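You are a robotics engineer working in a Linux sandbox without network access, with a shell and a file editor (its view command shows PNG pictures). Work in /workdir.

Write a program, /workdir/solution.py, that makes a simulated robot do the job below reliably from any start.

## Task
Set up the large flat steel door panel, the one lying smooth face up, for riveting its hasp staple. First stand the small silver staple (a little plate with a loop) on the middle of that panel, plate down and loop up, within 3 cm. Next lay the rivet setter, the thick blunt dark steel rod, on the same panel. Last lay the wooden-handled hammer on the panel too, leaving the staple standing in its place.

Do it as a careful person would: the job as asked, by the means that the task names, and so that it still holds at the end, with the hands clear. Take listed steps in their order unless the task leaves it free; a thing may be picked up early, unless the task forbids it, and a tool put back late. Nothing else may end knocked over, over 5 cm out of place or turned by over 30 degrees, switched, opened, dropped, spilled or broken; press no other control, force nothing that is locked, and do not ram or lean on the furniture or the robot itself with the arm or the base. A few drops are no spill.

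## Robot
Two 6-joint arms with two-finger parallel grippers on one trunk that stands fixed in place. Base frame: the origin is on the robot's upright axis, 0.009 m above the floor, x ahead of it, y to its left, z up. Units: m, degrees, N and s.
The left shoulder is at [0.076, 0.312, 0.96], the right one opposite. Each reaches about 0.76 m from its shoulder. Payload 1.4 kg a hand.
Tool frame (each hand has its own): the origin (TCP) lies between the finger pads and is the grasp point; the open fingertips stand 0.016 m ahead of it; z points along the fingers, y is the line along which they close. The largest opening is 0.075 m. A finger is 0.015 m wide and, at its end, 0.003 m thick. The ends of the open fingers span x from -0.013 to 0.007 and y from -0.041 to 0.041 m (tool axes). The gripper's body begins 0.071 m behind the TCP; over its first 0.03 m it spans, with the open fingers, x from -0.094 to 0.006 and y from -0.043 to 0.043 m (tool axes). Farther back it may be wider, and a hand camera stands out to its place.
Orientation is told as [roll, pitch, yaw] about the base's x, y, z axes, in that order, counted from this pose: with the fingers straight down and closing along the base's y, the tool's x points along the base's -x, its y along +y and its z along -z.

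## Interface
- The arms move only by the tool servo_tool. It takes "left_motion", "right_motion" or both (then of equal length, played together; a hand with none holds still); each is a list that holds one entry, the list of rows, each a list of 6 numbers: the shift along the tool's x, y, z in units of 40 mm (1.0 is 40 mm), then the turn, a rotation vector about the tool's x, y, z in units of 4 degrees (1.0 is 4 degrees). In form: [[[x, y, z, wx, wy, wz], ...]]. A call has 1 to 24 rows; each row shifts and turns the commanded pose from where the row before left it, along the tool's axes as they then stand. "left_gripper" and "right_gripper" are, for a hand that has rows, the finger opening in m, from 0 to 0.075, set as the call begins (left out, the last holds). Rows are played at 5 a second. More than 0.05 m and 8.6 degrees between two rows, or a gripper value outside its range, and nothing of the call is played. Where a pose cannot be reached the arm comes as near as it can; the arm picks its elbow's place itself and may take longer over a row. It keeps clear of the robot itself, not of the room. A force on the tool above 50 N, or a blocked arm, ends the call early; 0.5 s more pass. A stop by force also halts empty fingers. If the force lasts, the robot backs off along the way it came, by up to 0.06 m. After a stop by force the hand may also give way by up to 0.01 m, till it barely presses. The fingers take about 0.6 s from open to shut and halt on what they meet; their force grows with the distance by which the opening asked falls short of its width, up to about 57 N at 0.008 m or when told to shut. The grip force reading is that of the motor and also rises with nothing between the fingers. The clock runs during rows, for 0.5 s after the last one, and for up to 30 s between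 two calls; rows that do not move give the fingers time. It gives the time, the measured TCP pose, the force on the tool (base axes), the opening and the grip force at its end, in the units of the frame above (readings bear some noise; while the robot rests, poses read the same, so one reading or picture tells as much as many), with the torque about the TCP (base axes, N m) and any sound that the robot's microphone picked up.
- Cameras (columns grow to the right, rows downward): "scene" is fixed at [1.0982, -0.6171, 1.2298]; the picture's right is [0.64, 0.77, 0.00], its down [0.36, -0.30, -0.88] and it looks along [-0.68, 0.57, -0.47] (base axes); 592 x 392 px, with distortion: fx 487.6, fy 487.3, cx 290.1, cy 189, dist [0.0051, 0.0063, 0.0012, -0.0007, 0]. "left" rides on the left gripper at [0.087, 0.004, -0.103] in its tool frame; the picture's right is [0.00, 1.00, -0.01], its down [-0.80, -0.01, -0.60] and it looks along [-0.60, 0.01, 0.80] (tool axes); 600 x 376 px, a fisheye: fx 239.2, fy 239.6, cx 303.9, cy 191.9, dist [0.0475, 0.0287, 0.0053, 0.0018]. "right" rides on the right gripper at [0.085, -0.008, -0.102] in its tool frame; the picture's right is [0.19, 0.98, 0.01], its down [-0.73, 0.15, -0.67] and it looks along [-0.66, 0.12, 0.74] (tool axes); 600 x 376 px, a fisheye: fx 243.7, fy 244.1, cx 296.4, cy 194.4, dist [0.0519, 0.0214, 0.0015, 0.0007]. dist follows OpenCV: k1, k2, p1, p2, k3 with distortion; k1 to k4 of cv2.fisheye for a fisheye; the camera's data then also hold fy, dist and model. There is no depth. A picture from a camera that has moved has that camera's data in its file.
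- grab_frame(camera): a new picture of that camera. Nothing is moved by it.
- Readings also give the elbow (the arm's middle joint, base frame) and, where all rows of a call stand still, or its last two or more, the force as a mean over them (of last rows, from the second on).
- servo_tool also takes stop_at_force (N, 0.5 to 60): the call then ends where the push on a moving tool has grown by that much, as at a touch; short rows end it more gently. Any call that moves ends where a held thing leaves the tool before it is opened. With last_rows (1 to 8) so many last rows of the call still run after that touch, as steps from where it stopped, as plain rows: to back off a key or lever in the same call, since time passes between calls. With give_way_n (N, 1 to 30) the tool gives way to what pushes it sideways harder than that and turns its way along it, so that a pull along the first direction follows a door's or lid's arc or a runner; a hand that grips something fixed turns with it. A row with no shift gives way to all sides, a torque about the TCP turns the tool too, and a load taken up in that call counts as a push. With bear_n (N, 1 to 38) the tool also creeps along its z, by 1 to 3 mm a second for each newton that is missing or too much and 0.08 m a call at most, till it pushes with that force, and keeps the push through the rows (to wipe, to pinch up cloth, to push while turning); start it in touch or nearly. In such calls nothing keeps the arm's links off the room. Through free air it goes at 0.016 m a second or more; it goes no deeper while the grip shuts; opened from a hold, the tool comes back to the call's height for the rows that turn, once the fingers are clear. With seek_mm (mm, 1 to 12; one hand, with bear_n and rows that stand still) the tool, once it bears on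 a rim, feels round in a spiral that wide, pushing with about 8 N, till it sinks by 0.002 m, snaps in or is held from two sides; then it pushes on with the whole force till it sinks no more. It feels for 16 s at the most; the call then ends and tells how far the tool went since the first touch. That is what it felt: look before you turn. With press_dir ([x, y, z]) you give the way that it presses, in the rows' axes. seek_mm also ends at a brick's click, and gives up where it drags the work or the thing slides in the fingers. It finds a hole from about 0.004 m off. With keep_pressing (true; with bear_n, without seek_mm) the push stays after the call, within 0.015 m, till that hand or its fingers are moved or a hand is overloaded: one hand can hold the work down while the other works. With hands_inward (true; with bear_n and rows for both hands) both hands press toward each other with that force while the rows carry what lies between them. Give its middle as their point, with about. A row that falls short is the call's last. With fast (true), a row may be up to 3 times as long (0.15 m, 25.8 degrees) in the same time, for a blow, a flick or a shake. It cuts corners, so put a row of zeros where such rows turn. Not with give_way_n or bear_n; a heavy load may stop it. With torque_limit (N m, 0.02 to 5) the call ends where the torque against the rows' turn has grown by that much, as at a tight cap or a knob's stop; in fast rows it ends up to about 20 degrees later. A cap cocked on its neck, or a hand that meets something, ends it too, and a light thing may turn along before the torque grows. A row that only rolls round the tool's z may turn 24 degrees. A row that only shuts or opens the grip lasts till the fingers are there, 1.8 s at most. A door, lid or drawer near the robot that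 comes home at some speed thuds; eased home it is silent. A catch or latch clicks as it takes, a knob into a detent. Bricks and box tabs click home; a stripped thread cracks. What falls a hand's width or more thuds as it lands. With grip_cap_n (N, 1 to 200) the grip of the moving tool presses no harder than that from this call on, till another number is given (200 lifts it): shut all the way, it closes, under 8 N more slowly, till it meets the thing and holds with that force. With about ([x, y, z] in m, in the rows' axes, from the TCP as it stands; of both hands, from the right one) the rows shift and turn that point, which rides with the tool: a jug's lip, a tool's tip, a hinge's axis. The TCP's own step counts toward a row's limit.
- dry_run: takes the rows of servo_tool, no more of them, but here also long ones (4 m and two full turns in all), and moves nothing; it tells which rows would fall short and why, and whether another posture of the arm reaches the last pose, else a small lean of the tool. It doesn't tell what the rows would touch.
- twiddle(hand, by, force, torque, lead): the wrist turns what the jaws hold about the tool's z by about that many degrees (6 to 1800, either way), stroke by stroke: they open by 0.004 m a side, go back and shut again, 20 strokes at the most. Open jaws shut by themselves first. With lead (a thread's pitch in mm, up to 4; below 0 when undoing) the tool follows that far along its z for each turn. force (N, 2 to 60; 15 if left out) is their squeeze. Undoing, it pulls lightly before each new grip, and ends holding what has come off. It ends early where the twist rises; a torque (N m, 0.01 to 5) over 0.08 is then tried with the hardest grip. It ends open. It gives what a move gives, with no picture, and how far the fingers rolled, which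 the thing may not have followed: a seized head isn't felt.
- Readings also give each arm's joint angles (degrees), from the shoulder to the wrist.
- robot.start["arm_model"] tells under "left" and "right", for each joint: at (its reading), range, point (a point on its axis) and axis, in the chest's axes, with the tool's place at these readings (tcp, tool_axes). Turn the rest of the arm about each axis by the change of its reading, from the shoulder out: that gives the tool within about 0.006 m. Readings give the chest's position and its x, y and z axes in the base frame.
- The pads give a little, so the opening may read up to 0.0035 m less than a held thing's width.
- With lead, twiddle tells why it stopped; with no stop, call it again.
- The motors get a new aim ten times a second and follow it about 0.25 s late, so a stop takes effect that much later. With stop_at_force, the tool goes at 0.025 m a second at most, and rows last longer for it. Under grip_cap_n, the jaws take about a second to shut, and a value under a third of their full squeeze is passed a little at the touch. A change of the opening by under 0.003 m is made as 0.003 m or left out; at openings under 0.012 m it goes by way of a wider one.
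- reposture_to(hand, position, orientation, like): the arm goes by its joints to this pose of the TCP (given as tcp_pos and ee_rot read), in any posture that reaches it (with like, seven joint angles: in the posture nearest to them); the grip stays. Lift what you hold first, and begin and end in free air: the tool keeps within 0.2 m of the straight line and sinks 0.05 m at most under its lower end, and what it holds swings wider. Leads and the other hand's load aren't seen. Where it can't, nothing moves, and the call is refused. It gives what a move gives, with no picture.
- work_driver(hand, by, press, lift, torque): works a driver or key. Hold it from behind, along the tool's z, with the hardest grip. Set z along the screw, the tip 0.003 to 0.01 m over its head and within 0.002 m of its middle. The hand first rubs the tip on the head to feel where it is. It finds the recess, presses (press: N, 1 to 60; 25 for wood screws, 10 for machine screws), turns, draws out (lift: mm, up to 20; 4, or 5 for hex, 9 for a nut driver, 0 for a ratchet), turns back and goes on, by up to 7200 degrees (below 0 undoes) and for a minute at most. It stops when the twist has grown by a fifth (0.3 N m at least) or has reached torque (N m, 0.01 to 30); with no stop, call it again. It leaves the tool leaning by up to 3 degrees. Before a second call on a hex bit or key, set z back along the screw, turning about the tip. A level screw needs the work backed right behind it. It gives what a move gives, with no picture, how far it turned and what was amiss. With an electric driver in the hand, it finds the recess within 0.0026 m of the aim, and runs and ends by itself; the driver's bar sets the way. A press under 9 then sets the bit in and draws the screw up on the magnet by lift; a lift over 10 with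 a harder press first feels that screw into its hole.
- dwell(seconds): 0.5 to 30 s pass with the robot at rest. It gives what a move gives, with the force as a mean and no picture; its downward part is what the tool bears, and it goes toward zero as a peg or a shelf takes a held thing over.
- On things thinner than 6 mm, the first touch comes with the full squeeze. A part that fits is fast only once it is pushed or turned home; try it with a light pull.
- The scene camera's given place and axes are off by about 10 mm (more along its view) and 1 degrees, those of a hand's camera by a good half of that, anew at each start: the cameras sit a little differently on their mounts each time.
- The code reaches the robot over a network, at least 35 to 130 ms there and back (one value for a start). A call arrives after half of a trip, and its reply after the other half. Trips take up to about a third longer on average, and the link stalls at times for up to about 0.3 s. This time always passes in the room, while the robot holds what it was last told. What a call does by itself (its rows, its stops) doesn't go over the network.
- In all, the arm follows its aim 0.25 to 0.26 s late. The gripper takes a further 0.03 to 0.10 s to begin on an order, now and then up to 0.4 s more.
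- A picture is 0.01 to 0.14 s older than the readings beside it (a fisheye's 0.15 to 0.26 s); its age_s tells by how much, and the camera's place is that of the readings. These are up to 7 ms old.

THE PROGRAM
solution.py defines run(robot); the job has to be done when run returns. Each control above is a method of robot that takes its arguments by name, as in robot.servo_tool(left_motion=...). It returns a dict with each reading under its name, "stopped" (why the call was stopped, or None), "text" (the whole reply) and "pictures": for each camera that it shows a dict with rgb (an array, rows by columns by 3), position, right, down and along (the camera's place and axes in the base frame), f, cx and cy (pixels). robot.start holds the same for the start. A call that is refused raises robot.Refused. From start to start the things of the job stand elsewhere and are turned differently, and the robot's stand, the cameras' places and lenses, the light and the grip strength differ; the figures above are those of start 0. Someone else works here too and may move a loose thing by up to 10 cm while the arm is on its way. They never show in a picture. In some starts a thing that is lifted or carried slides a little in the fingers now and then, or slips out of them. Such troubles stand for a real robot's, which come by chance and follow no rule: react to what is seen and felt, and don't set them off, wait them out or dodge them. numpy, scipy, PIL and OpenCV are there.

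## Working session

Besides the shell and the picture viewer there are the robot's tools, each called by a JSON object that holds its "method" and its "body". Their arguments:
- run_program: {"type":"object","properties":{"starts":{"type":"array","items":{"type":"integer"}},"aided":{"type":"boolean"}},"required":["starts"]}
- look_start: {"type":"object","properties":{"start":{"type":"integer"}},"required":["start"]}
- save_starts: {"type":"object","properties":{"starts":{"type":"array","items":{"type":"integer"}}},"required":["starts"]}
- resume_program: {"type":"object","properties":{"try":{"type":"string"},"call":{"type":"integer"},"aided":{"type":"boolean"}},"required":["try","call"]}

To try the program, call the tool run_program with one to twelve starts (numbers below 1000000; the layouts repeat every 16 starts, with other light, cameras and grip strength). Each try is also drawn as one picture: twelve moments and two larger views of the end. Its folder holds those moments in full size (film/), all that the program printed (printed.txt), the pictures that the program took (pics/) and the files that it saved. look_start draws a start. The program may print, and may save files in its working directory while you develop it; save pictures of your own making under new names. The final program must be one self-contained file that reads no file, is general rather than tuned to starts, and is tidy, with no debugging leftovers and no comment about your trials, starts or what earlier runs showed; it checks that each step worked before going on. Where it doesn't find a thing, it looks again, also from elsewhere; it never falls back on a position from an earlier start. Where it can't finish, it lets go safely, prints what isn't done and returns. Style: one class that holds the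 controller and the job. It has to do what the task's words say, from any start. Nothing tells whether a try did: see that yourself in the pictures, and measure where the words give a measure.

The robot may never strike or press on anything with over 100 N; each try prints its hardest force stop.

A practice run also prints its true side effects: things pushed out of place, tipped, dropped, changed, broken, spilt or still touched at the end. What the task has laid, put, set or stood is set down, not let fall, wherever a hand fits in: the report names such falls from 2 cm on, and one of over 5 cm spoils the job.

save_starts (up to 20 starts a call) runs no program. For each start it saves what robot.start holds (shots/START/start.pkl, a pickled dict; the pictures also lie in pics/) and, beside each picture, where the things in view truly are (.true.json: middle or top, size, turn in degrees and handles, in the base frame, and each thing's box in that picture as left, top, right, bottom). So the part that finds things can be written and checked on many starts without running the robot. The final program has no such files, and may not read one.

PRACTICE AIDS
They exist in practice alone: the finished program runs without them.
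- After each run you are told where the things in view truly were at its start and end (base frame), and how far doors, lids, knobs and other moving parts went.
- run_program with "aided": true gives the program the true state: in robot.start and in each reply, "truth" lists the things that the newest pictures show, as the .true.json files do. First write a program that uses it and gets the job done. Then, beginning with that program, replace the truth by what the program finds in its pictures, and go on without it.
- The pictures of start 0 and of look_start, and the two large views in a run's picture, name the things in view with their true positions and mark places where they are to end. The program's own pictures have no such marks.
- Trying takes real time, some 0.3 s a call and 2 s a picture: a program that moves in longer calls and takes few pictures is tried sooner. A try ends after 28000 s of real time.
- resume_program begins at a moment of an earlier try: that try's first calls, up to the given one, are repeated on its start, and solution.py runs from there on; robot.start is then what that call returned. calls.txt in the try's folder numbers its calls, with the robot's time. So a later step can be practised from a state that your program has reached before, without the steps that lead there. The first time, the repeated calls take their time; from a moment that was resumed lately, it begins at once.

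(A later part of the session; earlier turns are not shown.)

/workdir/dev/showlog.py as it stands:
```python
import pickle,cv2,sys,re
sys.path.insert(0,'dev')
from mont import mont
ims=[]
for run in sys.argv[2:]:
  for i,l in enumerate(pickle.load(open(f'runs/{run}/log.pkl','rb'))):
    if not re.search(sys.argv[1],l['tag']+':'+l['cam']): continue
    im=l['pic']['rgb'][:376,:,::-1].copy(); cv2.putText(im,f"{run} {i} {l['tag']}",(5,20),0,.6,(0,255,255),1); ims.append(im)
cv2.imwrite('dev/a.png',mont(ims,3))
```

```bash
cd /workdir && cat dev/mont.py dev/truth.py dev/t7.py dev/t8.py dev/t6.py && python dev/showlog.py '_view|_hover' 006_start19 && python - <<'E'
import cv2
im=cv2.imread('/workdir/dev/a.png'); print(im.shape); cv2.imwrite('/workdir/dev/a.png',im[:376*4])
E
```

```text
import pickle,sys,cv2,numpy as np
def mont(ims,cols):
    h=max(i.shape[0] for i in ims); w=max(i.shape[1] for i in ims)
    rows=(len(ims)+cols-1)//cols
    M=np.zeros((rows*h,cols*w,3),np.uint8)
    for k,i in enumerate(ims):
        if i.ndim==2: i=np.dstack([i]*3)
        M[k//cols*h:k//cols*h+i.shape[0],k%cols*w:k%cols*w+i.shape[1]]=i
    return M
if __name__=='__main__':
    cam=sys.argv[1]; out=sys.argv[2]; ims=[]
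    for s in sys.argv[3:]:
        d=pickle.load(open(f'shots/{s}/start.pkl','rb'))
        im=d['pictures'][cam]['rgb'][:,:,::-1].copy()
        cv2.putText(im,s,(5,20),0,.7,(0,255,255),2); ims.append(im)
    cv2.imwrite(out,mont(ims,3))
import json,pickle,glob,sys,os
def truth(s):
    T={}
    for c in ('scene','left','right'):
        f=f'/workdir/shots/{s}/pics/000_{c}.true.json'
        if os.path.exists(f):
            for t in json.load(open(f))['things']:
                d=T.setdefault(t['name'],{})
                for k,v in t.items():
                    if k!='box': d.setdefault(k,v)
                d['box_'+c]=t.get('box')
    return T
if __name__=='__main__':
  for s in sys.argv[1:]:
    d=pickle.load(open(f'shots/{s}/start.pkl','rb'))
    print('==',s,d['left_tcp_pos'],d['right_tcp_pos'],d['pictures']['scene']['position'])
    for n,t in sorted(truth(s).items()):
        if 'disc' in n: continue
        print('  ',n[:14],*[v for k,v in t.items() if k!='name' and not k.startswith('box')])
from util import *
ims=[]
for run in RUNS:
    L,V=placed(run); s=run
    for n in ('staple','setter','hammer'):
        t=time.time(); G=thing_guesses(n,V[:6],V[0].panel,(.15,-.8),(.85,.8)); T=tthing(L[0],n)
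        s+=f' | {n[:2]} '+' '.join('%.2f%s'%(g[0],'*' if np.linalg.norm((g[1]-T)[:2])<.012 else '(%.2f,%.2f)'%tuple(g[1][:2])) for g in G[:2])+' %ds'%(time.time()-t)
        if n=='setter' and run[-2:] in('t6','26'): f=thing_guesses.maps; ims+=[(f[0]*255).astype('uint8'),(np.hypot(f[1],f[2])*255).astype('uint8')]
    print(s)
cv2.imwrite('a.png',mont(ims,4))
from util import *
rows=[]
for run in RUNS:
    L,V=placed(run); r=[]
    for n,tags,rod in (('setter',[(0,'A'),(2,'C'),(4,'B'),'se_view','se_hover','se_after','E'],0),('hammer',[(3,'C'),(5,'B'),'ha_view','ha_after'],0),('hammer',[(5,'B'),'ha_view','ha_after'],1)):
      for tag in tags:
        i=tag[0] if isinstance(tag,tuple) else [l['tag'] for l in L].index(tag); v=V[i]; T=tthing(L[i],n); P=v.panel; a,ra,b,rb,_=RODS[n][rod]
        o=np.r_[T[:2],0]; o[2]=surface_height(P,o); R=yaw_axes(T[2])*P[4]
        px=to_pixels(v,rod_sheet(v,o+R@a,o+R@b,(ra*P[4],rb*P[4]),np.linspace(-.5,1.5,120),np.linspace(-2.5,2.5,50)))
        im=sample(v.rgb,px).transpose(1,0,2); r.append(np.pad(np.clip(im*110/np.median(im),0,255).astype('uint8')[:,:,::-1],((1,1),(1,1),(0,0))))
    rows.append(np.hstack(r))
cv2.imwrite('a.png',np.vstack(rows))
from util import *
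fits=pickle.load(open('fits.pkl','rb')); out={}
for run in RUNS:
    L=load(run); V=[lview(l) for l in L]; t=time.time()
    tot,b,P=find_panel(V[:6]); e=b[0][:5]-tpanel(L[0]); e[3]=wrap(e[3])
    E=[];Z=[]
    for i in range(6,len(L)):
        if L[i]['tag'] in('se_held','se_over','ha_held','ha_over'): P.append(None); continue
        if L[i]['tag'].endswith('after'): b[1][[0,1,3],[0,1,3]]+=np.array([.005,.005,1])**2
        b,v,g=register(b,V[i]); P.append(v); v.panel=b[0][:5].copy()
        if L[i]['tag'].endswith('down'):
            R=v.axes@V[i].axes.T@tool_axes(v.pose); w=L[i]['state'][v.hand+'_gripper_width']
            low=min((R@[x,y*(w/2+.002),TIP])[2] for x in(-.002,.006) for y in(-1,1))+v.tcp[2]-v.pose[2]
            zt=[float(s.split('] [')[1].split()[2]) for s in open(f'../runs/{run}/printed.txt') if s.startswith('touch')][2*len(Z)]
            Z.append(1e3*(zt+low-(b[0][2]-.03*b[0][4])))
        if i==6:
            for v in P[:6]: v.panel=b[0][:5].copy()
    print(run,round(tot),np.round(e*[1e3,1e3,1e3,1,100],1),find_panel.totals,'tip@touch',np.round(Z,1),round(time.time()-t)); 
    out[run]=[v and (v.place,v.axes,v.panel) for v in P]
pickle.dump(out,open('placed.pkl','wb'))
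(3760, 1800, 3)
```

View /workdir/dev/a.png

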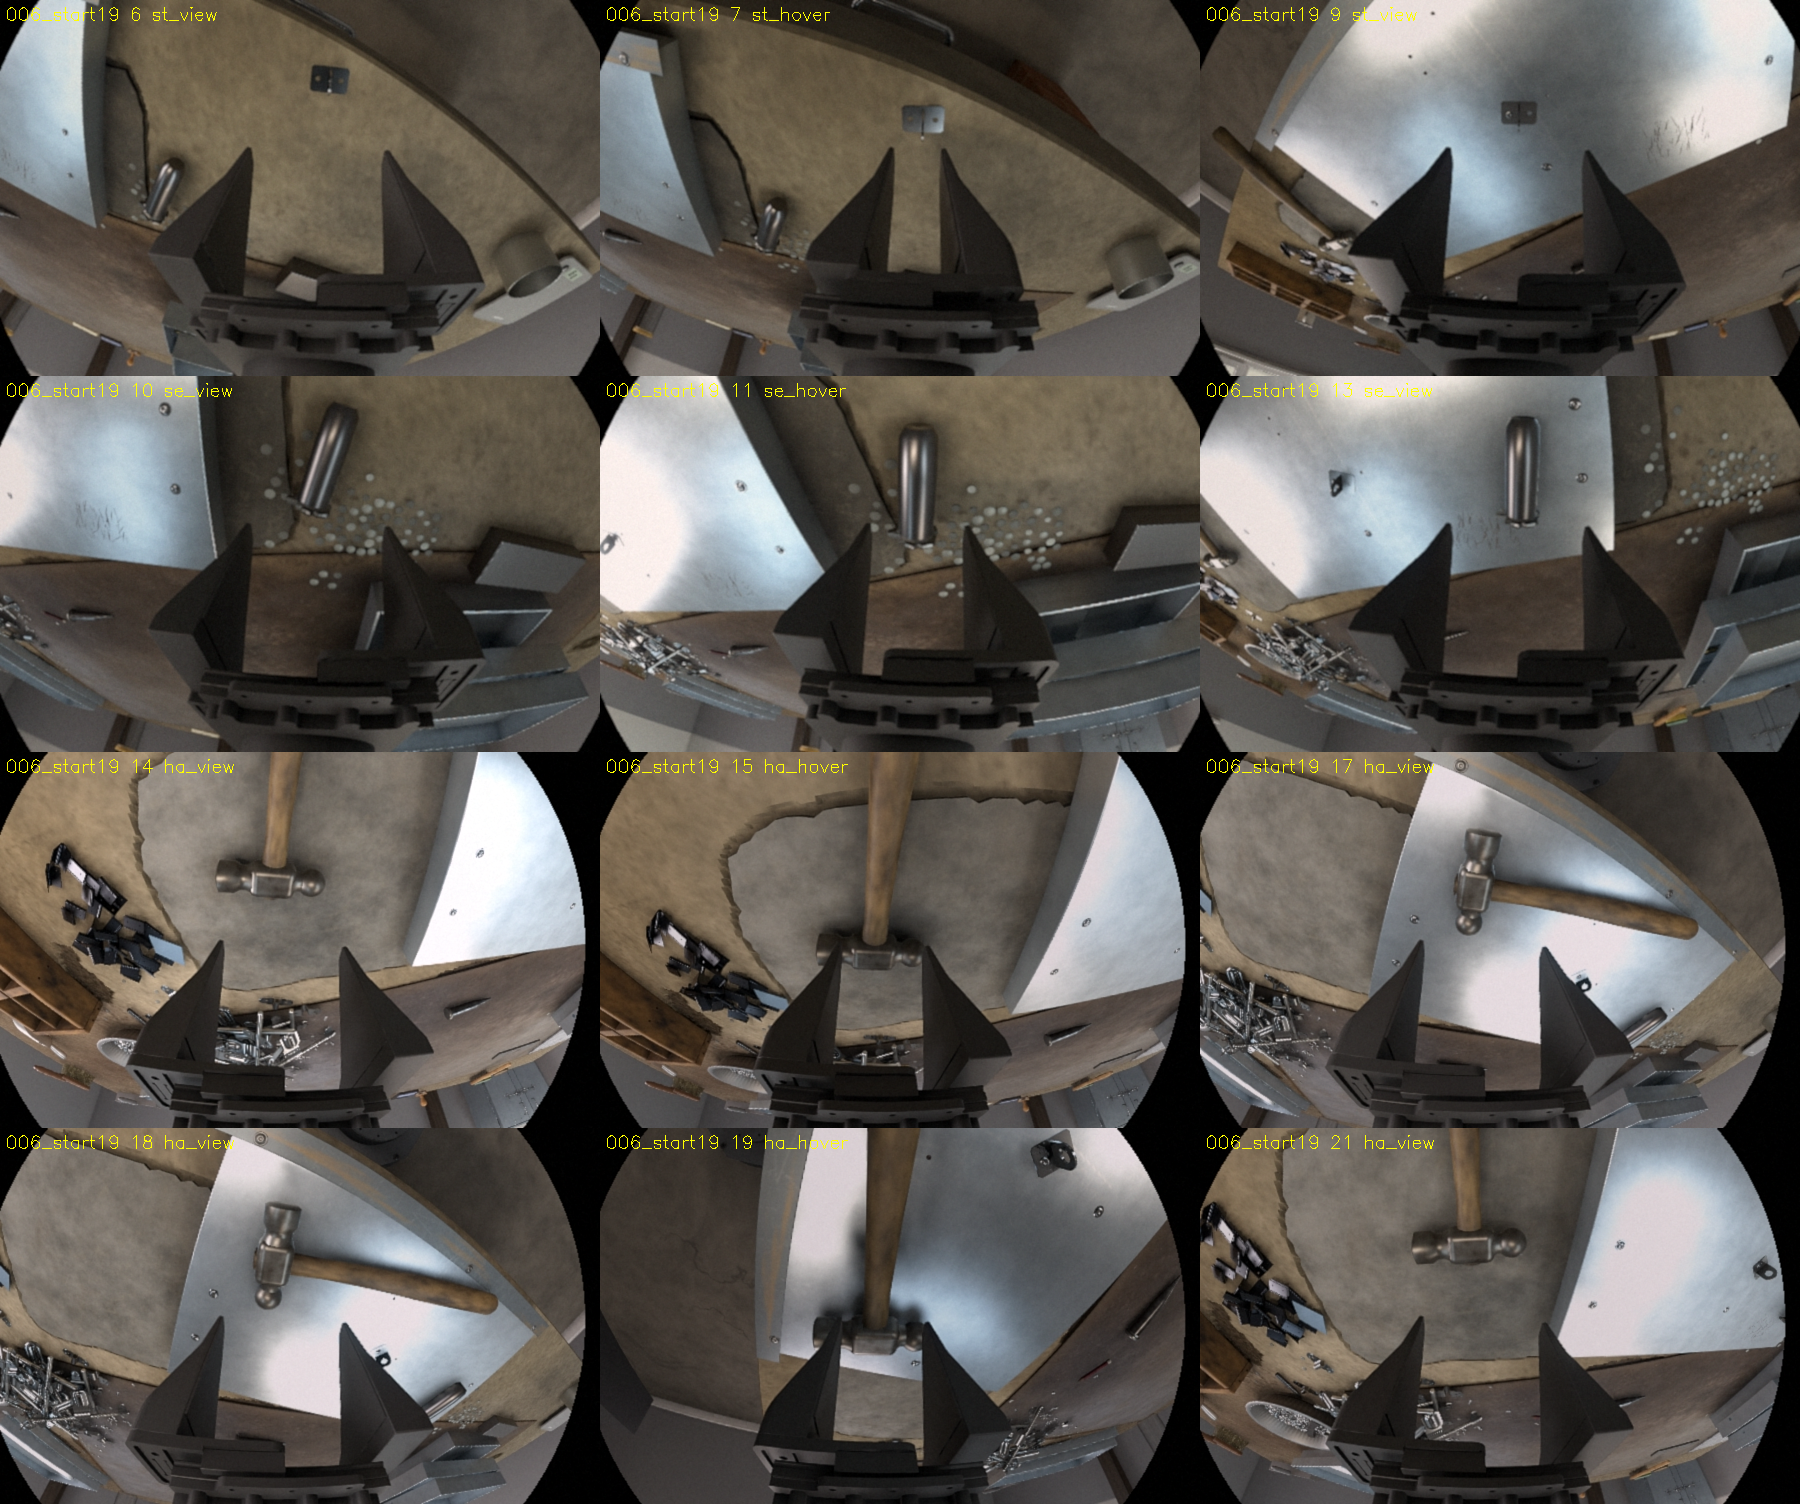

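View /workdir/start0/pics/000_scene.png

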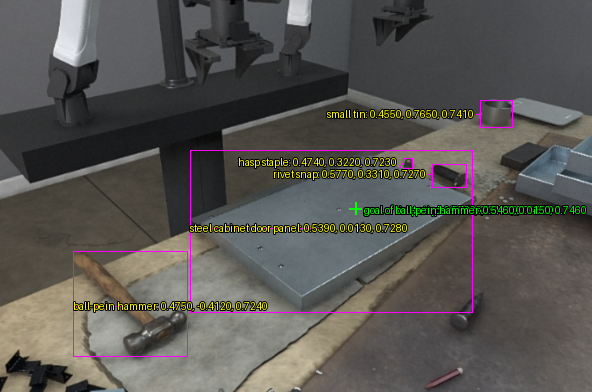

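{"method": "run_program", "body": {"starts": [22,8,10,1,2,12,13,14,15,38], "aided": true}}

```text
start 22: the program ran to its end; ended at 264 s after 177 calls; force stops 0; side effects: none; picture: runs/007_start22/film.png
truly, at the start (base frame, m): hasp staple middle [0.492, 0.263, 0.837], turned 174.0 degrees; steel cabinet door panel middle [0.652, -0.042, 0.843], turned -85.0 degrees; rivet snap middle [0.665, 0.319, 0.841], turned -85.0 degrees; ball-pein hammer middle [0.598, -0.436, 0.839], turned 11.0 degrees
truly, at the end (base frame, m): hasp staple middle [0.675, -0.034, 0.871], turned 60.0 degrees; steel cabinet door panel middle [0.652, -0.042, 0.843], turned -85.0 degrees; rivet snap middle [0.584, 0.326, 0.841], turned -40.0 degrees; ball-pein hammer middle [0.553, -0.155, 0.872], turned -72.0 degrees
truly, parts that move: hinge leaf turns from 0 (shut) to -180 (open) degrees: 0 at the start, 0 to 0 on the way, 0 at the end; hinge leaf turns from 0 (shut) to -180 (open) degrees: -57.9 at the start, -57.9 to -57.9 on the way, -57.9 at the end; hinge leaf turns from 0 (shut) to -180 (open) degrees: 0 at the start, 0 to 0 on the way, 0 at the end; hinge leaf turns from 0 (shut) to -180 (open) degrees: -86 at the start, -86 to -86 on the way, -86 at the end; hinge leaf turns from 0 (shut) to -180 (open) degrees: 0 at the start, 0 to 0 on the way, 0 at the end; left drawer slides from 0 (shut) to 345 (open) mm: 55.1 at the start, 55.1 to 55.1 on the way, 55.1 at the end; hinge leaf turns from 0 (shut) to -180 (open) degrees: 0 at the start, 0 to 0 on the way, 0 at the end; hinge leaf turns from 0 (shut) to -180 (open) degrees: -86 at the start, -86 to 0 on the way, 0 at the end

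start 8: the program ran to its end; ended at 390 s after 288 calls; force stops 0; side effects: none; picture: runs/007_start8/film.png
truly, at the start (base frame, m): hasp staple middle [0.443, 0.355, 0.863], turned 149.0 degrees; steel cabinet door panel middle [0.486, -0.08, 0.869], turned -98.0 degrees; rivet snap middle [0.597, 0.267, 0.867], turned -97.0 degrees; ball-pein hammer middle [0.391, -0.533, 0.865], turned 12.0 degrees; small tin middle [0.515, 0.785, 0.884], turned -97.0 degrees; black hinge middle [0.465, -0.732, 0.859], turned -153.0 degrees; hinge leaf middle [0.466, -0.734, 0.856], turned to 0.0 degrees (shut 0.0, open -180.0); black hinge middle [0.477, -0.731, 0.853], turned -156.0 degrees; black hinge middle [0.537, -0.712, 0.855], turned -153.0 degrees; hinge leaf middle [0.538, -0.714, 0.853], turned to 0.0 degrees (shut 0.0, open -180.0); hinge leaf middle [0.447, -0.746, 0.859], turned to 0.0 degrees (shut 0.0, open -180.0); hinge leaf middle [0.517, -0.725, 0.858], turned to 0.0 degrees (shut 0.0, open -180.0); hinge leaf middle [0.48, -0.738, 0.864], turned to -86.8 degrees (shut 0.0, open -180.0); black hinge middle [0.449, -0.748, 0.856], turned -145.0 degrees; black hinge middle [0.52, -0.726, 0.856], turned -119.0 degrees; hinge leaf middle [0.428, -0.754, 0.859], turned to 0.0 degrees (shut 0.0, open -180.0)
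truly, at the end (base frame, m): hasp staple middle [0.551, 0.305, 0.863], turned 100.0 degrees; steel cabinet door panel middle [0.486, -0.08, 0.869], turned -98.0 degrees; rivet snap middle [0.472, 0.338, 0.867], turned 178.0 degrees; ball-pein hammer middle [0.309, -0.373, 0.863], turned -22.0 degrees; black hinge middle [0.465, -0.732, 0.859], turned -153.0 degrees; hinge leaf middle [0.428, -0.754, 0.859], turned to 0.0 degrees (shut 0.0, open -180.0); hinge leaf middle [0.447, -0.746, 0.859], turned to 0.0 degrees (shut 0.0, open -180.0); black hinge middle [0.429, -0.755, 0.856], turned -147.0 degrees; hinge leaf middle [0.413, -0.763, 0.856], turned to -58.3 degrees (shut 0.0, open -180.0); black hinge middle [0.449, -0.748, 0.856], turned -145.0 degrees; black hinge middle [0.477, -0.731, 0.853], turned -156.0 degrees; black hinge middle [0.405, -0.768, 0.861], turned -58.0 degrees; hinge leaf middle [0.48, -0.738, 0.864], turned to -86.8 degrees (shut 0.0, open -180.0); black hinge middle [0.461, -0.758, 0.86], turned -53.0 degrees; hinge leaf middle [0.459, -0.76, 0.862], turned to 0.0 degrees (shut 0.0, open -180.0); hinge leaf middle [0.517, -0.725, 0.858], turned to 0.0 degrees (shut 0.0, open -180.0)
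truly, parts that move: hinge leaf turns from 0 (shut) to -180 (open) degrees: 0 at the start, 0 to 0 on the way, 0 at the end; hinge leaf turns from 0 (shut) to -180 (open) degrees: 0 at the start, 0 to 0 on the way, 0 at the end; hinge leaf turns from 0 (shut) to -180 (open) degrees: 0 at the start, 0 to 0 on the way, 0 at the end; hinge leaf turns from 0 (shut) to -180 (open) degrees: 0 at the start, 0 to 0 on the way, 0 at the end; hinge leaf turns from 0 (shut) to -180 (open) degrees: -86.8 at the start, -86.8 to -86.8 on the way, -86.8 at the end; hinge leaf turns from 0 (shut) to -180 (open) degrees: 0 at the start, 0 to 0 on the way, 0 at the end; hinge leaf turns from 0 (shut) to -180 (open) degrees: -58.3 at the start, -58.3 to -58.3 on the way, -58.3 at the end; left drawer slides from 0 (shut) to 356 (open) mm: 0 at the start, 0 to 0 on the way, 0 at the end

start 10: the program ran to its end; ended at 387 s after 286 calls; force stops 0; side effects: none; picture: runs/007_start10/film.png
truly, at the start (base frame, m): hasp staple middle [0.434, 0.3, 0.844], turned -72.0 degrees; steel cabinet door panel middle [0.551, 0.007, 0.85], turned 4.0 degrees; rivet snap middle [0.541, 0.351, 0.849], turned -86.0 degrees; ball-pein hammer middle [0.455, -0.435, 0.846], turned 6.0 degrees; left drawer middle [0.532, 0.423, 0.633], slid to 0.0 (shut 0.0, open 0.349); steel backing bar middle [0.598, 0.623, 0.847], turned -86.0 degrees; black hinge middle [0.593, -0.635, 0.841], turned -148.0 degrees; black hinge middle [0.602, -0.633, 0.834], turned -148.0 degrees; hinge leaf middle [0.595, -0.638, 0.837], turned to -14.5 degrees (shut 0.0, open -180.0); hinge leaf middle [0.578, -0.652, 0.845], turned to 0.0 degrees (shut 0.0, open -180.0); hinge leaf middle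 [0.559, -0.662, 0.842], turned to 0.0 degrees (shut 0.0, open -180.0); black hinge middle [0.58, -0.653, 0.843], turned -134.0 degrees; hinge leaf middle [0.606, -0.639, 0.845], turned to -86.8 degrees (shut 0.0, open -180.0); black hinge middle [0.562, -0.663, 0.84], turned -135.0 degrees; black hinge middle [0.658, -0.602, 0.837], turned -143.0 degrees; hinge leaf middle [0.641, -0.618, 0.84], turned to 0.0 degrees (shut 0.0, open -180.0)
truly, at the end (base frame, m): hasp staple middle [0.484, 0.297, 0.844], turned -70.0 degrees; steel cabinet door panel middle [0.551, 0.007, 0.85], turned 4.0 degrees; rivet snap middle [0.54, 0.365, 0.849], turned -170.0 degrees; ball-pein hammer middle [0.502, -0.344, 0.846], turned 101.0 degrees; black hinge middle [0.54, -0.68, 0.842], turned -47.0 degrees; hinge leaf middle [0.559, -0.662, 0.842], turned to 0.0 degrees (shut 0.0, open -180.0); hinge leaf middle [0.547, -0.673, 0.838], turned to -58.8 degrees (shut 0.0, open -180.0); black hinge middle [0.562, -0.663, 0.84], turned -135.0 degrees; hinge leaf middle [0.578, -0.652, 0.845], turned to 0.0 degrees (shut 0.0, open -180.0); steel backing bar middle [0.598, 0.623, 0.847], turned -86.0 degrees; black hinge middle [0.58, -0.653, 0.843], turned -134.0 degrees; black hinge middle [0.593, -0.635, 0.841], turned -148.0 degrees; black hinge middle [0.591, -0.657, 0.85], turned -17.0 degrees; black hinge middle [0.602, -0.633, 0.834], turned -148.0 degrees; hinge leaf middle [0.59, -0.66, 0.85], turned to 0.0 degrees (shut 0.0, open -180.0); hinge leaf middle [0.606, -0.639, 0.845], turned to -86.8 degrees (shut 0.0, open -180.0)
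truly, parts that move: left drawer slides from 0 (shut) to 349 (open) mm: 0 at the start, 0 to 0 on the way, 0 at the end; hinge leaf turns from 0 (shut) to -180 (open) degrees: -14.5 at the start, -14.5 to -14.5 on the way, -14.5 at the end; hinge leaf turns from 0 (shut) to -180 (open) degrees: 0 at the start, 0 to 0 on the way, 0 at the end; hinge leaf turns from 0 (shut) to -180 (open) degrees: 0 at the start, 0 to 0 on the way, 0 at the end; hinge leaf turns from 0 (shut) to -180 (open) degrees: -86.8 at the start, -86.8 to -86.8 on the way, -86.8 at the end; hinge leaf turns from 0 (shut) to -180 (open) degrees: 0 at the start, 0 to 0 on the way, 0 at the end; hinge leaf turns from 0 (shut) to -180 (open) degrees: 0 at the start, 0 to 0 on the way, 0 at the end; hinge leaf turns from 0 (shut) to -180 (open) degrees: -58.8 at the start, -58.8 to -58.8 on the way, -58.8 at the end

start 1: the program ran to its end; ended at 370 s after 286 calls; force stops 0; side effects: none; picture: runs/007_start1/film.png
truly, at the start (base frame, m): hasp staple middle [0.395, 0.29, 0.758], turned -41.0 degrees; steel cabinet door panel middle [0.539, 0.014, 0.763], turned -86.0 degrees; rivet snap middle [0.555, 0.342, 0.762], turned -86.0 degrees; ball-pein hammer middle [0.513, -0.389, 0.76], turned 75.0 degrees; punched disc middle [0.545, 0.376, 0.748], turned -74.0 degrees; old punched disc middle [0.595, 0.317, 0.748], turned -128.0 degrees; punched disc middle [0.56, 0.388, 0.748], turned -91.0 degrees; punched disc middle [0.57, 0.377, 0.748], turned -34.0 degrees; old punched disc middle [0.601, 0.365, 0.748], turned -48.0 degrees; punched disc middle [0.588, 0.395, 0.748], turned -44.0 degrees; punched disc middle [0.602, 0.376, 0.748], turned -76.0 degrees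; punched disc middle [0.596, 0.386, 0.748], turned -70.0 degrees; punched disc middle [0.638, 0.301, 0.748], turned -30.0 degrees; punched disc middle [0.587, 0.405, 0.748], turned -55.0 degrees; old punched disc middle [0.612, 0.366, 0.748], turned -22.0 degrees; old punched disc middle [0.638, 0.31, 0.748], turned 46.0 degrees
truly, at the end (base frame, m): hasp staple middle [0.566, 0.289, 0.758], turned -90.0 degrees; steel cabinet door panel middle [0.539, 0.014, 0.763], turned -86.0 degrees; rivet snap middle [0.521, 0.416, 0.762], turned -50.0 degrees; ball-pein hammer middle [0.386, -0.287, 0.757], turned -24.0 degrees; old punched disc middle [0.538, 0.345, 0.748], turned -37.0 degrees; punched disc middle [0.545, 0.376, 0.748], turned -74.0 degrees; punched disc middle [0.56, 0.388, 0.748], turned -91.0 degrees; punched disc middle [0.57, 0.377, 0.748], turned -34.0 degrees; old punched disc middle [0.583, 0.422, 0.748], turned -17.0 degrees; punched disc middle [0.587, 0.405, 0.748], turned -55.0 degrees; punched disc middle [0.588, 0.394, 0.748], turned -43.0 degrees; punched disc middle [0.589, 0.435, 0.748], turned -48.0 degrees; old punched disc middle [0.591, 0.415, 0.748], turned -45.0 degrees; punched disc middle [0.596, 0.386, 0.748], turned -70.0 degrees; black hinge middle [0.558, -0.583, 0.756], turned -47.0 degrees; hinge leaf middle [0.564, -0.578, 0.752], turned to -58.5 degrees (shut 0.0, open -180.0)
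truly, parts that move: hinge leaf turns from 0 (shut) to -180 (open) degrees: 0 at the start, 0 to 0 on the way, 0 at the end; hinge leaf turns from 0 (shut) to -180 (open) degrees: -87.3 at the start, -87.3 to -87.3 on the way, -87.3 at the end; hinge leaf turns from 0 (shut) to -180 (open) degrees: -16.2 at the start, -16.2 to -16.2 on the way, -16.2 at the end; hinge leaf turns from 0 (shut) to -180 (open) degrees: 0 at the start, 0 to 0 on the way, 0 at the end; hinge leaf turns from 0 (shut) to -180 (open) degrees: 0 at the start, 0 to 0 on the way, 0 at the end; hinge leaf turns from 0 (shut) to -180 (open) degrees: 0 at the start, 0 to 0 on the way, 0 at the end; hinge leaf turns from 0 (shut) to -180 (open) degrees: 0 at the start, 0 to 0 on the way, 0 at the end; hinge leaf turns from 0 (shut) to -180 (open) degrees: 0 at the start, 0 to 0 on the way, 0 at the end

start 2: the program ran to its end; ended at 390 s after 290 calls; force stops 0; side effects: none; picture: runs/007_start2/film.png
truly, at the start (base frame, m): hasp staple middle [0.462, 0.459, 0.758], turned 67.0 degrees; steel cabinet door panel middle [0.501, 0.069, 0.763], turned -86.0 degrees; rivet snap middle [0.516, 0.398, 0.762], turned -86.0 degrees; ball-pein hammer middle [0.446, -0.291, 0.759], turned -15.0 degrees; small tin middle [0.357, 0.834, 0.776], turned -86.0 degrees; steel backing bar middle [0.565, 0.644, 0.76], turned -86.0 degrees
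truly, at the end (base frame, m): hasp staple middle [0.494, 0.398, 0.759], turned 114.0 degrees; steel cabinet door panel middle [0.501, 0.069, 0.763], turned -86.0 degrees; rivet snap middle [0.538, 0.513, 0.762], turned -151.0 degrees; ball-pein hammer middle [0.294, -0.329, 0.747], turned 8.0 degrees; black hinge middle [0.522, -0.532, 0.756], turned -47.0 degrees; hinge leaf middle [0.529, -0.526, 0.752], turned to -58.8 degrees (shut 0.0, open -180.0); hinge leaf middle [0.54, -0.515, 0.756], turned to 0.0 degrees (shut 0.0, open -180.0); black hinge middle [0.543, -0.559, 0.756], turned -29.0 degrees; black hinge middle [0.57, -0.491, 0.755], turned -148.0 degrees; hinge leaf middle [0.613, -0.475, 0.754], turned to 0.0 degrees (shut 0.0, open -180.0); black hinge middle [0.59, -0.551, 0.751], turned -129.0 degrees; black hinge middle [0.615, -0.476, 0.752], turned -108.0 degrees; hinge leaf middle [0.595, -0.566, 0.755], turned to 0.0 degrees (shut 0.0, open -180.0); hinge leaf middle [0.616, -0.51, 0.754], turned to 0.0 degrees (shut 0.0, open -180.0); hinge leaf middle [0.621, -0.516, 0.763], turned to 0.0 degrees (shut 0.0, open -180.0); black hinge middle [0.628, -0.461, 0.751], turned -142.0 degrees
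truly, parts that move: hinge leaf turns from 0 (shut) to -180 (open) degrees: 0 at the start, 0 to 0 on the way, 0 at the end; hinge leaf turns from 0 (shut) to -180 (open) degrees: 0 at the start, 0 to 0 on the way, 0 at the end; hinge leaf turns from 0 (shut) to -180 (open) degrees: -86.8 at the start, -86.8 to -86.8 on the way, -86.8 at the end; hinge leaf turns from 0 (shut) to -180 (open) degrees: -58.8 at the start, -58.8 to -58.8 on the way, -58.8 at the end; hinge leaf turns from 0 (shut) to -180 (open) degrees: 0 at the start, 0 to 0 on the way, 0 at the end; hinge leaf turns from 0 (shut) to -180 (open) degrees: -53.9 at the start, -53.9 to -53.9 on the way, -53.9 at the end; hinge leaf turns from 0 (shut) to -180 (open) degrees: 0 at the start, 0 to 0 on the way, 0 at the end; left drawer slides from 0 (shut) to 315 (open) mm: 62.6 at the start, 62.6 to 62.6 on the way, 62.6 at the end

start 12: the program ran to its end; ended at 401 s after 315 calls; force stops 0; side effects: none; picture: runs/007_start12/film.png
truly, at the start (base frame, m): hasp staple middle [0.416, 0.433, 0.768], turned 17.0 degrees; steel cabinet door panel middle [0.51, 0.038, 0.773], turned -87.0 degrees; rivet snap middle [0.532, 0.37, 0.772], turned -87.0 degrees; ball-pein hammer middle [0.449, -0.343, 0.769], turned 24.0 degrees
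truly, at the end (base frame, m): hasp staple middle [0.451, 0.45, 0.768], turned -30.0 degrees; steel cabinet door panel middle [0.51, 0.038, 0.773], turned -87.0 degrees; rivet snap middle [0.516, 0.417, 0.772], turned -65.0 degrees; ball-pein hammer middle [0.337, -0.309, 0.766], turned 1.0 degrees; black hinge middle [0.518, -0.568, 0.766], turned -48.0 degrees; hinge leaf middle [0.524, -0.562, 0.762], turned to -58.8 degrees (shut 0.0, open -180.0); hinge leaf middle [0.536, -0.551, 0.766], turned to 0.0 degrees (shut 0.0, open -180.0); hinge leaf middle [0.552, -0.543, 0.77], turned to 0.0 degrees (shut 0.0, open -180.0); black hinge middle [0.555, -0.543, 0.768], turned -134.0 degrees; black hinge middle [0.565, -0.547, 0.774], turned -17.0 degrees; hinge leaf middle [0.564, -0.551, 0.774], turned to 0.0 degrees (shut 0.0, open -180.0); black hinge middle [0.566, -0.528, 0.765], turned -149.0 degrees; black hinge middle [0.539, -0.595, 0.766], turned -30.0 degrees; hinge leaf middle [0.568, -0.53, 0.761], turned to -14.3 degrees (shut 0.0, open -180.0); hinge leaf middle [0.579, -0.532, 0.769], turned to -86.8 degrees (shut 0.0, open -180.0); hinge leaf middle [0.542, -0.59, 0.759], turned to -53.9 degrees (shut 0.0, open -180.0)
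truly, parts that move: hinge leaf turns from 0 (shut) to -180 (open) degrees: 0 at the start, 0 to 0 on the way, 0 at the end; hinge leaf turns from 0 (shut) to -180 (open) degrees: 0 at the start, 0 to 0 on the way, 0 at the end; hinge leaf turns from 0 (shut) to -180 (open) degrees: -86.8 at the start, -86.8 to -86.8 on the way, -86.8 at the end; hinge leaf turns from 0 (shut) to -180 (open) degrees: -14.3 at the start, -14.3 to -14.3 on the way, -14.3 at the end; hinge leaf turns from 0 (shut) to -180 (open) degrees: 0 at the start, 0 to 0 on the way, 0 at the end; hinge leaf turns from 0 (shut) to -180 (open) degrees: -58.8 at the start, -58.8 to -58.8 on the way, -58.8 at the end; left drawer slides from 0 (shut) to 317 (open) mm: 0 at the start, 0 to 0 on the way, 0 at the end; hinge leaf turns from 0 (shut) to -180 (open) degrees: 0 at the start, 0 to 0 on the way, 0 at the end

start 13: the program ran to its end; ended at 401 s after 301 calls; force stops 0; side effects: none; picture: runs/007_start13/film.png
truly, at the start (base frame, m): hasp staple middle [0.507, 0.421, 0.746], turned -39.0 degrees; steel cabinet door panel middle [0.524, 0.047, 0.751], turned -85.0 degrees; rivet snap middle [0.563, 0.366, 0.749], turned -87.0 degrees; ball-pein hammer middle [0.502, -0.334, 0.747], turned 11.0 degrees; old punched disc middle [0.55, 0.404, 0.736], turned -72.0 degrees; small tin middle [0.412, 0.797, 0.764], turned -87.0 degrees; old punched disc middle [0.591, 0.446, 0.736], turned -18.0 degrees; old punched disc middle [0.598, 0.476, 0.736], turned -48.0 degrees; punched disc middle [0.597, 0.459, 0.736], turned -48.0 degrees; punched disc middle [0.596, 0.429, 0.736], turned -56.0 degrees; old punched disc middle [0.599, 0.439, 0.736], turned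 -45.0 degrees; punched disc middle [0.596, 0.419, 0.736], turned -44.0 degrees; punched disc middle [0.606, 0.469, 0.736], turned 2.0 degrees; old punched disc middle [0.608, 0.455, 0.736], turned 139.0 degrees; old punched disc middle [0.611, 0.481, 0.736], turned -82.0 degrees; old punched disc middle [0.61, 0.441, 0.736], turned -17.0 degrees
truly, at the end (base frame, m): hasp staple middle [0.58, 0.419, 0.746], turned -149.0 degrees; steel cabinet door panel middle [0.524, 0.047, 0.751], turned -85.0 degrees; rivet snap middle [0.491, 0.477, 0.749], turned -148.0 degrees; ball-pein hammer middle [0.397, -0.269, 0.745], turned 3.0 degrees; old punched disc middle [0.539, 0.352, 0.736], turned -10.0 degrees; old punched disc middle [0.55, 0.404, 0.736], turned -72.0 degrees; black hinge middle [0.56, -0.549, 0.744], turned -47.0 degrees; old punched disc middle [0.591, 0.446, 0.736], turned -18.0 degrees; punched disc middle [0.596, 0.429, 0.736], turned -56.0 degrees; hinge leaf middle [0.566, -0.544, 0.74], turned to -58.4 degrees (shut 0.0, open -180.0); old punched disc middle [0.599, 0.439, 0.736], turned -45.0 degrees; punched disc middle [0.597, 0.459, 0.736], turned -48.0 degrees; hinge leaf middle [0.577, -0.534, 0.742], turned to 0.0 degrees (shut 0.0, open -180.0); old punched disc middle [0.598, 0.476, 0.736], turned -48.0 degrees; punched disc middle [0.605, 0.41, 0.736], turned -71.0 degrees; black hinge middle [0.579, -0.535, 0.74], turned -137.0 degrees
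truly, parts that move: hinge leaf turns from 0 (shut) to -180 (open) degrees: -58.4 at the start, -58.4 to -58.4 on the way, -58.4 at the end; hinge leaf turns from 0 (shut) to -180 (open) degrees: 0 at the start, 0 to 0 on the way, 0 at the end; hinge leaf turns from 0 (shut) to -180 (open) degrees: -18 at the start, -18 to -18 on the way, -18 at the end; hinge leaf turns from 0 (shut) to -180 (open) degrees: -87.1 at the start, -87.1 to -87.1 on the way, -87.1 at the end; hinge leaf turns from 0 (shut) to -180 (open) degrees: 0 at the start, 0 to 0 on the way, 0 at the end; hinge leaf turns from 0 (shut) to -180 (open) degrees: 0 at the start, 0 to 0 on the way, 0 at the end; hinge leaf turns from 0 (shut) to -180 (open) degrees: 0 at the start, 0 to 0 on the way, 0 at the end; hinge leaf turns from 0 (shut) to -180 (open) degrees: 0 at the start, 0 to 0 on the way, 0 at the end

start 14: the program ran to its end; ended at 355 s after 278 calls; force stops 0; side effects: none; picture: runs/007_start14/film.png
truly, at the start (base frame, m): hasp staple middle [0.351, 0.481, 0.745], turned -100.0 degrees; steel cabinet door panel middle [0.47, 0.025, 0.751], turned -87.0 degrees; rivet snap middle [0.493, 0.347, 0.749], turned -88.0 degrees; ball-pein hammer middle [0.444, -0.338, 0.747], turned 0.0 degrees; old punched disc middle [0.542, 0.321, 0.736], turned 25.0 degrees; old punched disc middle [0.563, 0.307, 0.736], turned -108.0 degrees; old punched disc middle [0.539, 0.369, 0.736], turned -49.0 degrees; punched disc middle [0.54, 0.379, 0.736], turned -77.0 degrees; old punched disc middle [0.558, 0.36, 0.736], turned -71.0 degrees; punched disc middle [0.535, 0.39, 0.736], turned -72.0 degrees; punched disc middle [0.527, 0.398, 0.736], turned -45.0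 degrees; punched disc middle [0.526, 0.408, 0.736], turned -57.0 degrees; punched disc middle [0.555, 0.38, 0.736], turned -16.0 degrees; punched disc middle [0.571, 0.365, 0.736], turned -11.0 degrees; old punched disc middle [0.577, 0.356, 0.736], turned -71.0 degrees; old punched disc middle [0.553, 0.393, 0.736], turned -84.0 degrees
truly, at the end (base frame, m): hasp staple middle [0.445, 0.399, 0.745], turned 6.0 degrees; steel cabinet door panel middle [0.47, 0.025, 0.751], turned -87.0 degrees; rivet snap middle [0.471, 0.325, 0.749], turned -127.0 degrees; ball-pein hammer middle [0.339, -0.304, 0.746], turned -30.0 degrees; black hinge middle [0.474, -0.562, 0.744], turned -48.0 degrees; hinge leaf middle [0.48, -0.557, 0.74], turned to -58.2 degrees (shut 0.0, open -180.0); hinge leaf middle [0.491, -0.547, 0.742], turned to 0.0 degrees (shut 0.0, open -180.0); punched disc middle [0.526, 0.408, 0.736], turned -57.0 degrees; punched disc middle [0.527, 0.398, 0.736], turned -45.0 degrees; punched disc middle [0.528, 0.438, 0.736], turned -49.0 degrees; old punched disc middle [0.529, 0.455, 0.736], turned -49.0 degrees; black hinge middle [0.52, -0.524, 0.742], turned -145.0 degrees; punched disc middle [0.535, 0.39, 0.736], turned -72.0 degrees; old punched disc middle [0.541, 0.42, 0.736], turned -18.0 degrees; old punched disc middle [0.54, 0.431, 0.736], turned -40.0 degrees; hinge leaf middle [0.518, -0.548, 0.745], turned to 0.0 degrees (shut 0.0, open -180.0)
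truly, parts that move: hinge leaf turns from 0 (shut) to -180 (open) degrees: -58.2 at the start, -58.2 to 0 on the way, -58.2 at the end; hinge leaf turns from 0 (shut) to -180 (open) degrees: -58.2 at the start, -58.2 to -58.2 on the way, -58.2 at the end; hinge leaf turns from 0 (shut) to -180 (open) degrees: 0 at the start, 0 to 0 on the way, 0 at the end; hinge leaf turns from 0 (shut) to -180 (open) degrees: 0 at the start, 0 to 0 on the way, 0 at the end; hinge leaf turns from 0 (shut) to -180 (open) degrees: 0 at the start, 0 to 0 on the way, 0 at the end; hinge leaf turns from 0 (shut) to -180 (open) degrees: 0 at the start, 0 to 0 on the way, 0 at the end; hinge leaf turns from 0 (shut) to -180 (open) degrees: -19.3 at the start, -19.3 to -19.3 on the way, -19.3 at the end; front bolt guide slides from 27 (shut) to 79 (open) mm: 38.6 at the start, 27 to 38.6 on the way, 38.6 at the end

start 15: the program ran to its end; ended at 420 s after 312 calls; force stops 0; side effects: none; picture: runs/007_start15/film.png
truly, at the start (base frame, m): hasp staple middle [0.387, 0.4, 0.816], turned -115.0 degrees; steel cabinet door panel middle [0.548, 0.001, 0.822], turned -86.0 degrees; rivet snap middle [0.563, 0.359, 0.82], turned -86.0 degrees; ball-pein hammer middle [0.522, -0.442, 0.818], turned 19.0 degrees
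truly, at the end (base frame, m): hasp staple middle [0.569, 0.428, 0.817], turned -47.0 degrees; steel cabinet door panel middle [0.548, 0.001, 0.822], turned -86.0 degrees; rivet snap middle [0.53, 0.326, 0.82], turned -54.0 degrees; ball-pein hammer middle [0.433, -0.398, 0.817], turned 0.0 degrees; old punched disc middle [0.624, 0.429, 0.805], turned -46.0 degrees; punched disc middle [0.627, 0.475, 0.805], turned -74.0 degrees; old punched disc middle [0.644, 0.409, 0.805], turned -19.0 degrees; punched disc middle [0.647, 0.423, 0.805], turned -57.0 degrees; old punched disc middle [0.648, 0.394, 0.805], turned -52.0 degrees; punched disc middle [0.649, 0.382, 0.805], turned -9.0 degrees; black hinge middle [0.573, -0.651, 0.814], turned -47.0 degrees; old punched disc middle [0.656, 0.372, 0.805], turned -69.0 degrees; punched disc middle [0.66, 0.394, 0.805], turned -16.0 degrees; punched disc middle [0.66, 0.419, 0.805], turned -45.0 degrees; hinge leaf middle [0.58, -0.645, 0.809], turned to -58.2 degrees (shut 0.0, open -180.0); hinge leaf middle [0.592, -0.634, 0.812], turned to 0.0 degrees (shut 0.0, open -180.0)
truly, parts that move: left drawer slides from 0 (shut) to 342 (open) mm: 0 at the start, 0 to 0 on the way, 0 at the end; hinge leaf turns from 0 (shut) to -180 (open) degrees: -58.2 at the start, -58.2 to -58.2 on the way, -58.2 at the end; hinge leaf turns from 0 (shut) to -180 (open) degrees: 0 at the start, 0 to 0 on the way, 0 at the end; hinge leaf turns from 0 (shut) to -180 (open) degrees: 0 at the start, 0 to 0 on the way, 0 at the end; hinge leaf turns from 0 (shut) to -180 (open) degrees: -87.3 at the start, -87.3 to -87.3 on the way, -87.3 at the end; hinge leaf turns from 0 (shut) to -180 (open) degrees: -17.4 at the start, -17.4 to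 -17.4 on the way, -17.4 at the end; hinge leaf turns from 0 (shut) to -180 (open) degrees: 0 at the start, 0 to 0 on the way, 0 at the end; hinge leaf turns from 0 (shut) to -180 (open) degrees: 0 at the start, 0 to 0 on the way, 0 at the end

start 38: the program ran to its end; ended at 331 s after 233 calls; force stops 0; side effects: none; picture: runs/007_start38/film.png
truly, at the start (base frame, m): hasp staple middle [0.492, 0.263, 0.837], turned 174.0 degrees; steel cabinet door panel middle [0.652, -0.042, 0.843], turned -85.0 degrees; rivet snap middle [0.665, 0.319, 0.841], turned -86.0 degrees; ball-pein hammer middle [0.598, -0.436, 0.839], turned 11.0 degrees
truly, at the end (base frame, m): hasp staple middle [0.564, 0.349, 0.837], turned -175.0 degrees; steel cabinet door panel middle [0.652, -0.042, 0.843], turned -86.0 degrees; rivet snap middle [0.669, 0.301, 0.842], turned -126.0 degrees; ball-pein hammer middle [0.55, -0.154, 0.872], turned -73.0 degrees; old punched disc middle [0.701, 0.442, 0.826], turned 133.0 degrees
truly, parts that move: hinge leaf turns from 0 (shut) to -180 (open) degrees: -86 at the start, -86 to -86 on the way, -86 at the end; hinge leaf turns from 0 (shut) to -180 (open) degrees: 0 at the start, 0 to 0 on the way, 0 at the end; hinge leaf turns from 0 (shut) to -180 (open) degrees: -18.5 at the start, -18.5 to -18.5 on the way, -18.5 at the end; hinge leaf turns from 0 (shut) to -180 (open) degrees: 0 at the start, 0 to 0 on the way, 0 at the end; hinge leaf turns from 0 (shut) to -180 (open) degrees: 0 at the start, 0 to 0 on the way, 0 at the end; hinge leaf turns from 0 (shut) to -180 (open) degrees: 0 at the start, 0 to 0 on the way, 0 at the end; hinge leaf turns from 0 (shut) to -180 (open) degrees: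 0 at the start, 0 to 0 on the way, 0 at the end; hinge leaf turns from 0 (shut) to -180 (open) degrees: 0 at the start, 0 to 0 on the way, 0 at the end
```

{"method": "save_starts", "body": {"starts": [100,101,102,103,104,105,106,107,108,109,110,111,112,113,114,115,116,117,118,119]}}

```text
shots/100: start.pkl, pics/000_scene.true.json, pics/000_right.true.json, pics/000_left.true.json
shots/101: start.pkl, pics/000_scene.true.json, pics/000_right.true.json, pics/000_left.true.json
shots/102: start.pkl, pics/000_scene.true.json, pics/000_right.true.json, pics/000_left.true.json
shots/103: start.pkl, pics/000_scene.true.json, pics/000_right.true.json, pics/000_left.true.json
shots/104: start.pkl, pics/000_scene.true.json, pics/000_right.true.json, pics/000_left.true.json
shots/105: start.pkl, pics/000_scene.true.json, pics/000_right.true.json, pics/000_left.true.json
shots/106: start.pkl, pics/000_scene.true.json, pics/000_right.true.json, pics/000_left.true.json
shots/107: start.pkl, 
shots/108: start.pkl, pics/000_scene.true.json, pics/000_right.true.json, pics/000_left.true.json
shots/109: start.pkl, pics/000_scene.true.json, pics/000_right.true.json, pics/000_left.true.json
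shots/110: start.pkl, pics/000_scene.true.json, pics/000_right.true.json, pics/000_left.true.json
shots/111: start.pkl, pics/000_scene.true.json, pics/000_right.true.json, pics/000_left.true.json
shots/112: start.pkl, pics/000_scene.true.json, pics/000_right.true.json, pics/000_left.true.json
shots/113: start.pkl, pics/000_scene.true.json, pics/000_right.true.json, pics/000_left.true.json
shots/114: start.pkl, pics/000_scene.true.json, pics/000_right.true.json, pics/000_left.true.json
shots/115: start.pkl, pics/000_scene.true.json, pics/000_right.true.json, pics/000_left.true.json
shots/116: start.pkl, pics/000_scene.true.json, pics/000_right.true.json, pics/000_left.true.json
shots/117: start.pkl, 
shots/118: start.pkl, pics/000_scene.true.json, pics/000_right.true.json, pics/000_left.true.json
shots/119: start.pkl, pics/000_scene.true.json, pics/000_right.true.json, pics/000_left.true.json
```

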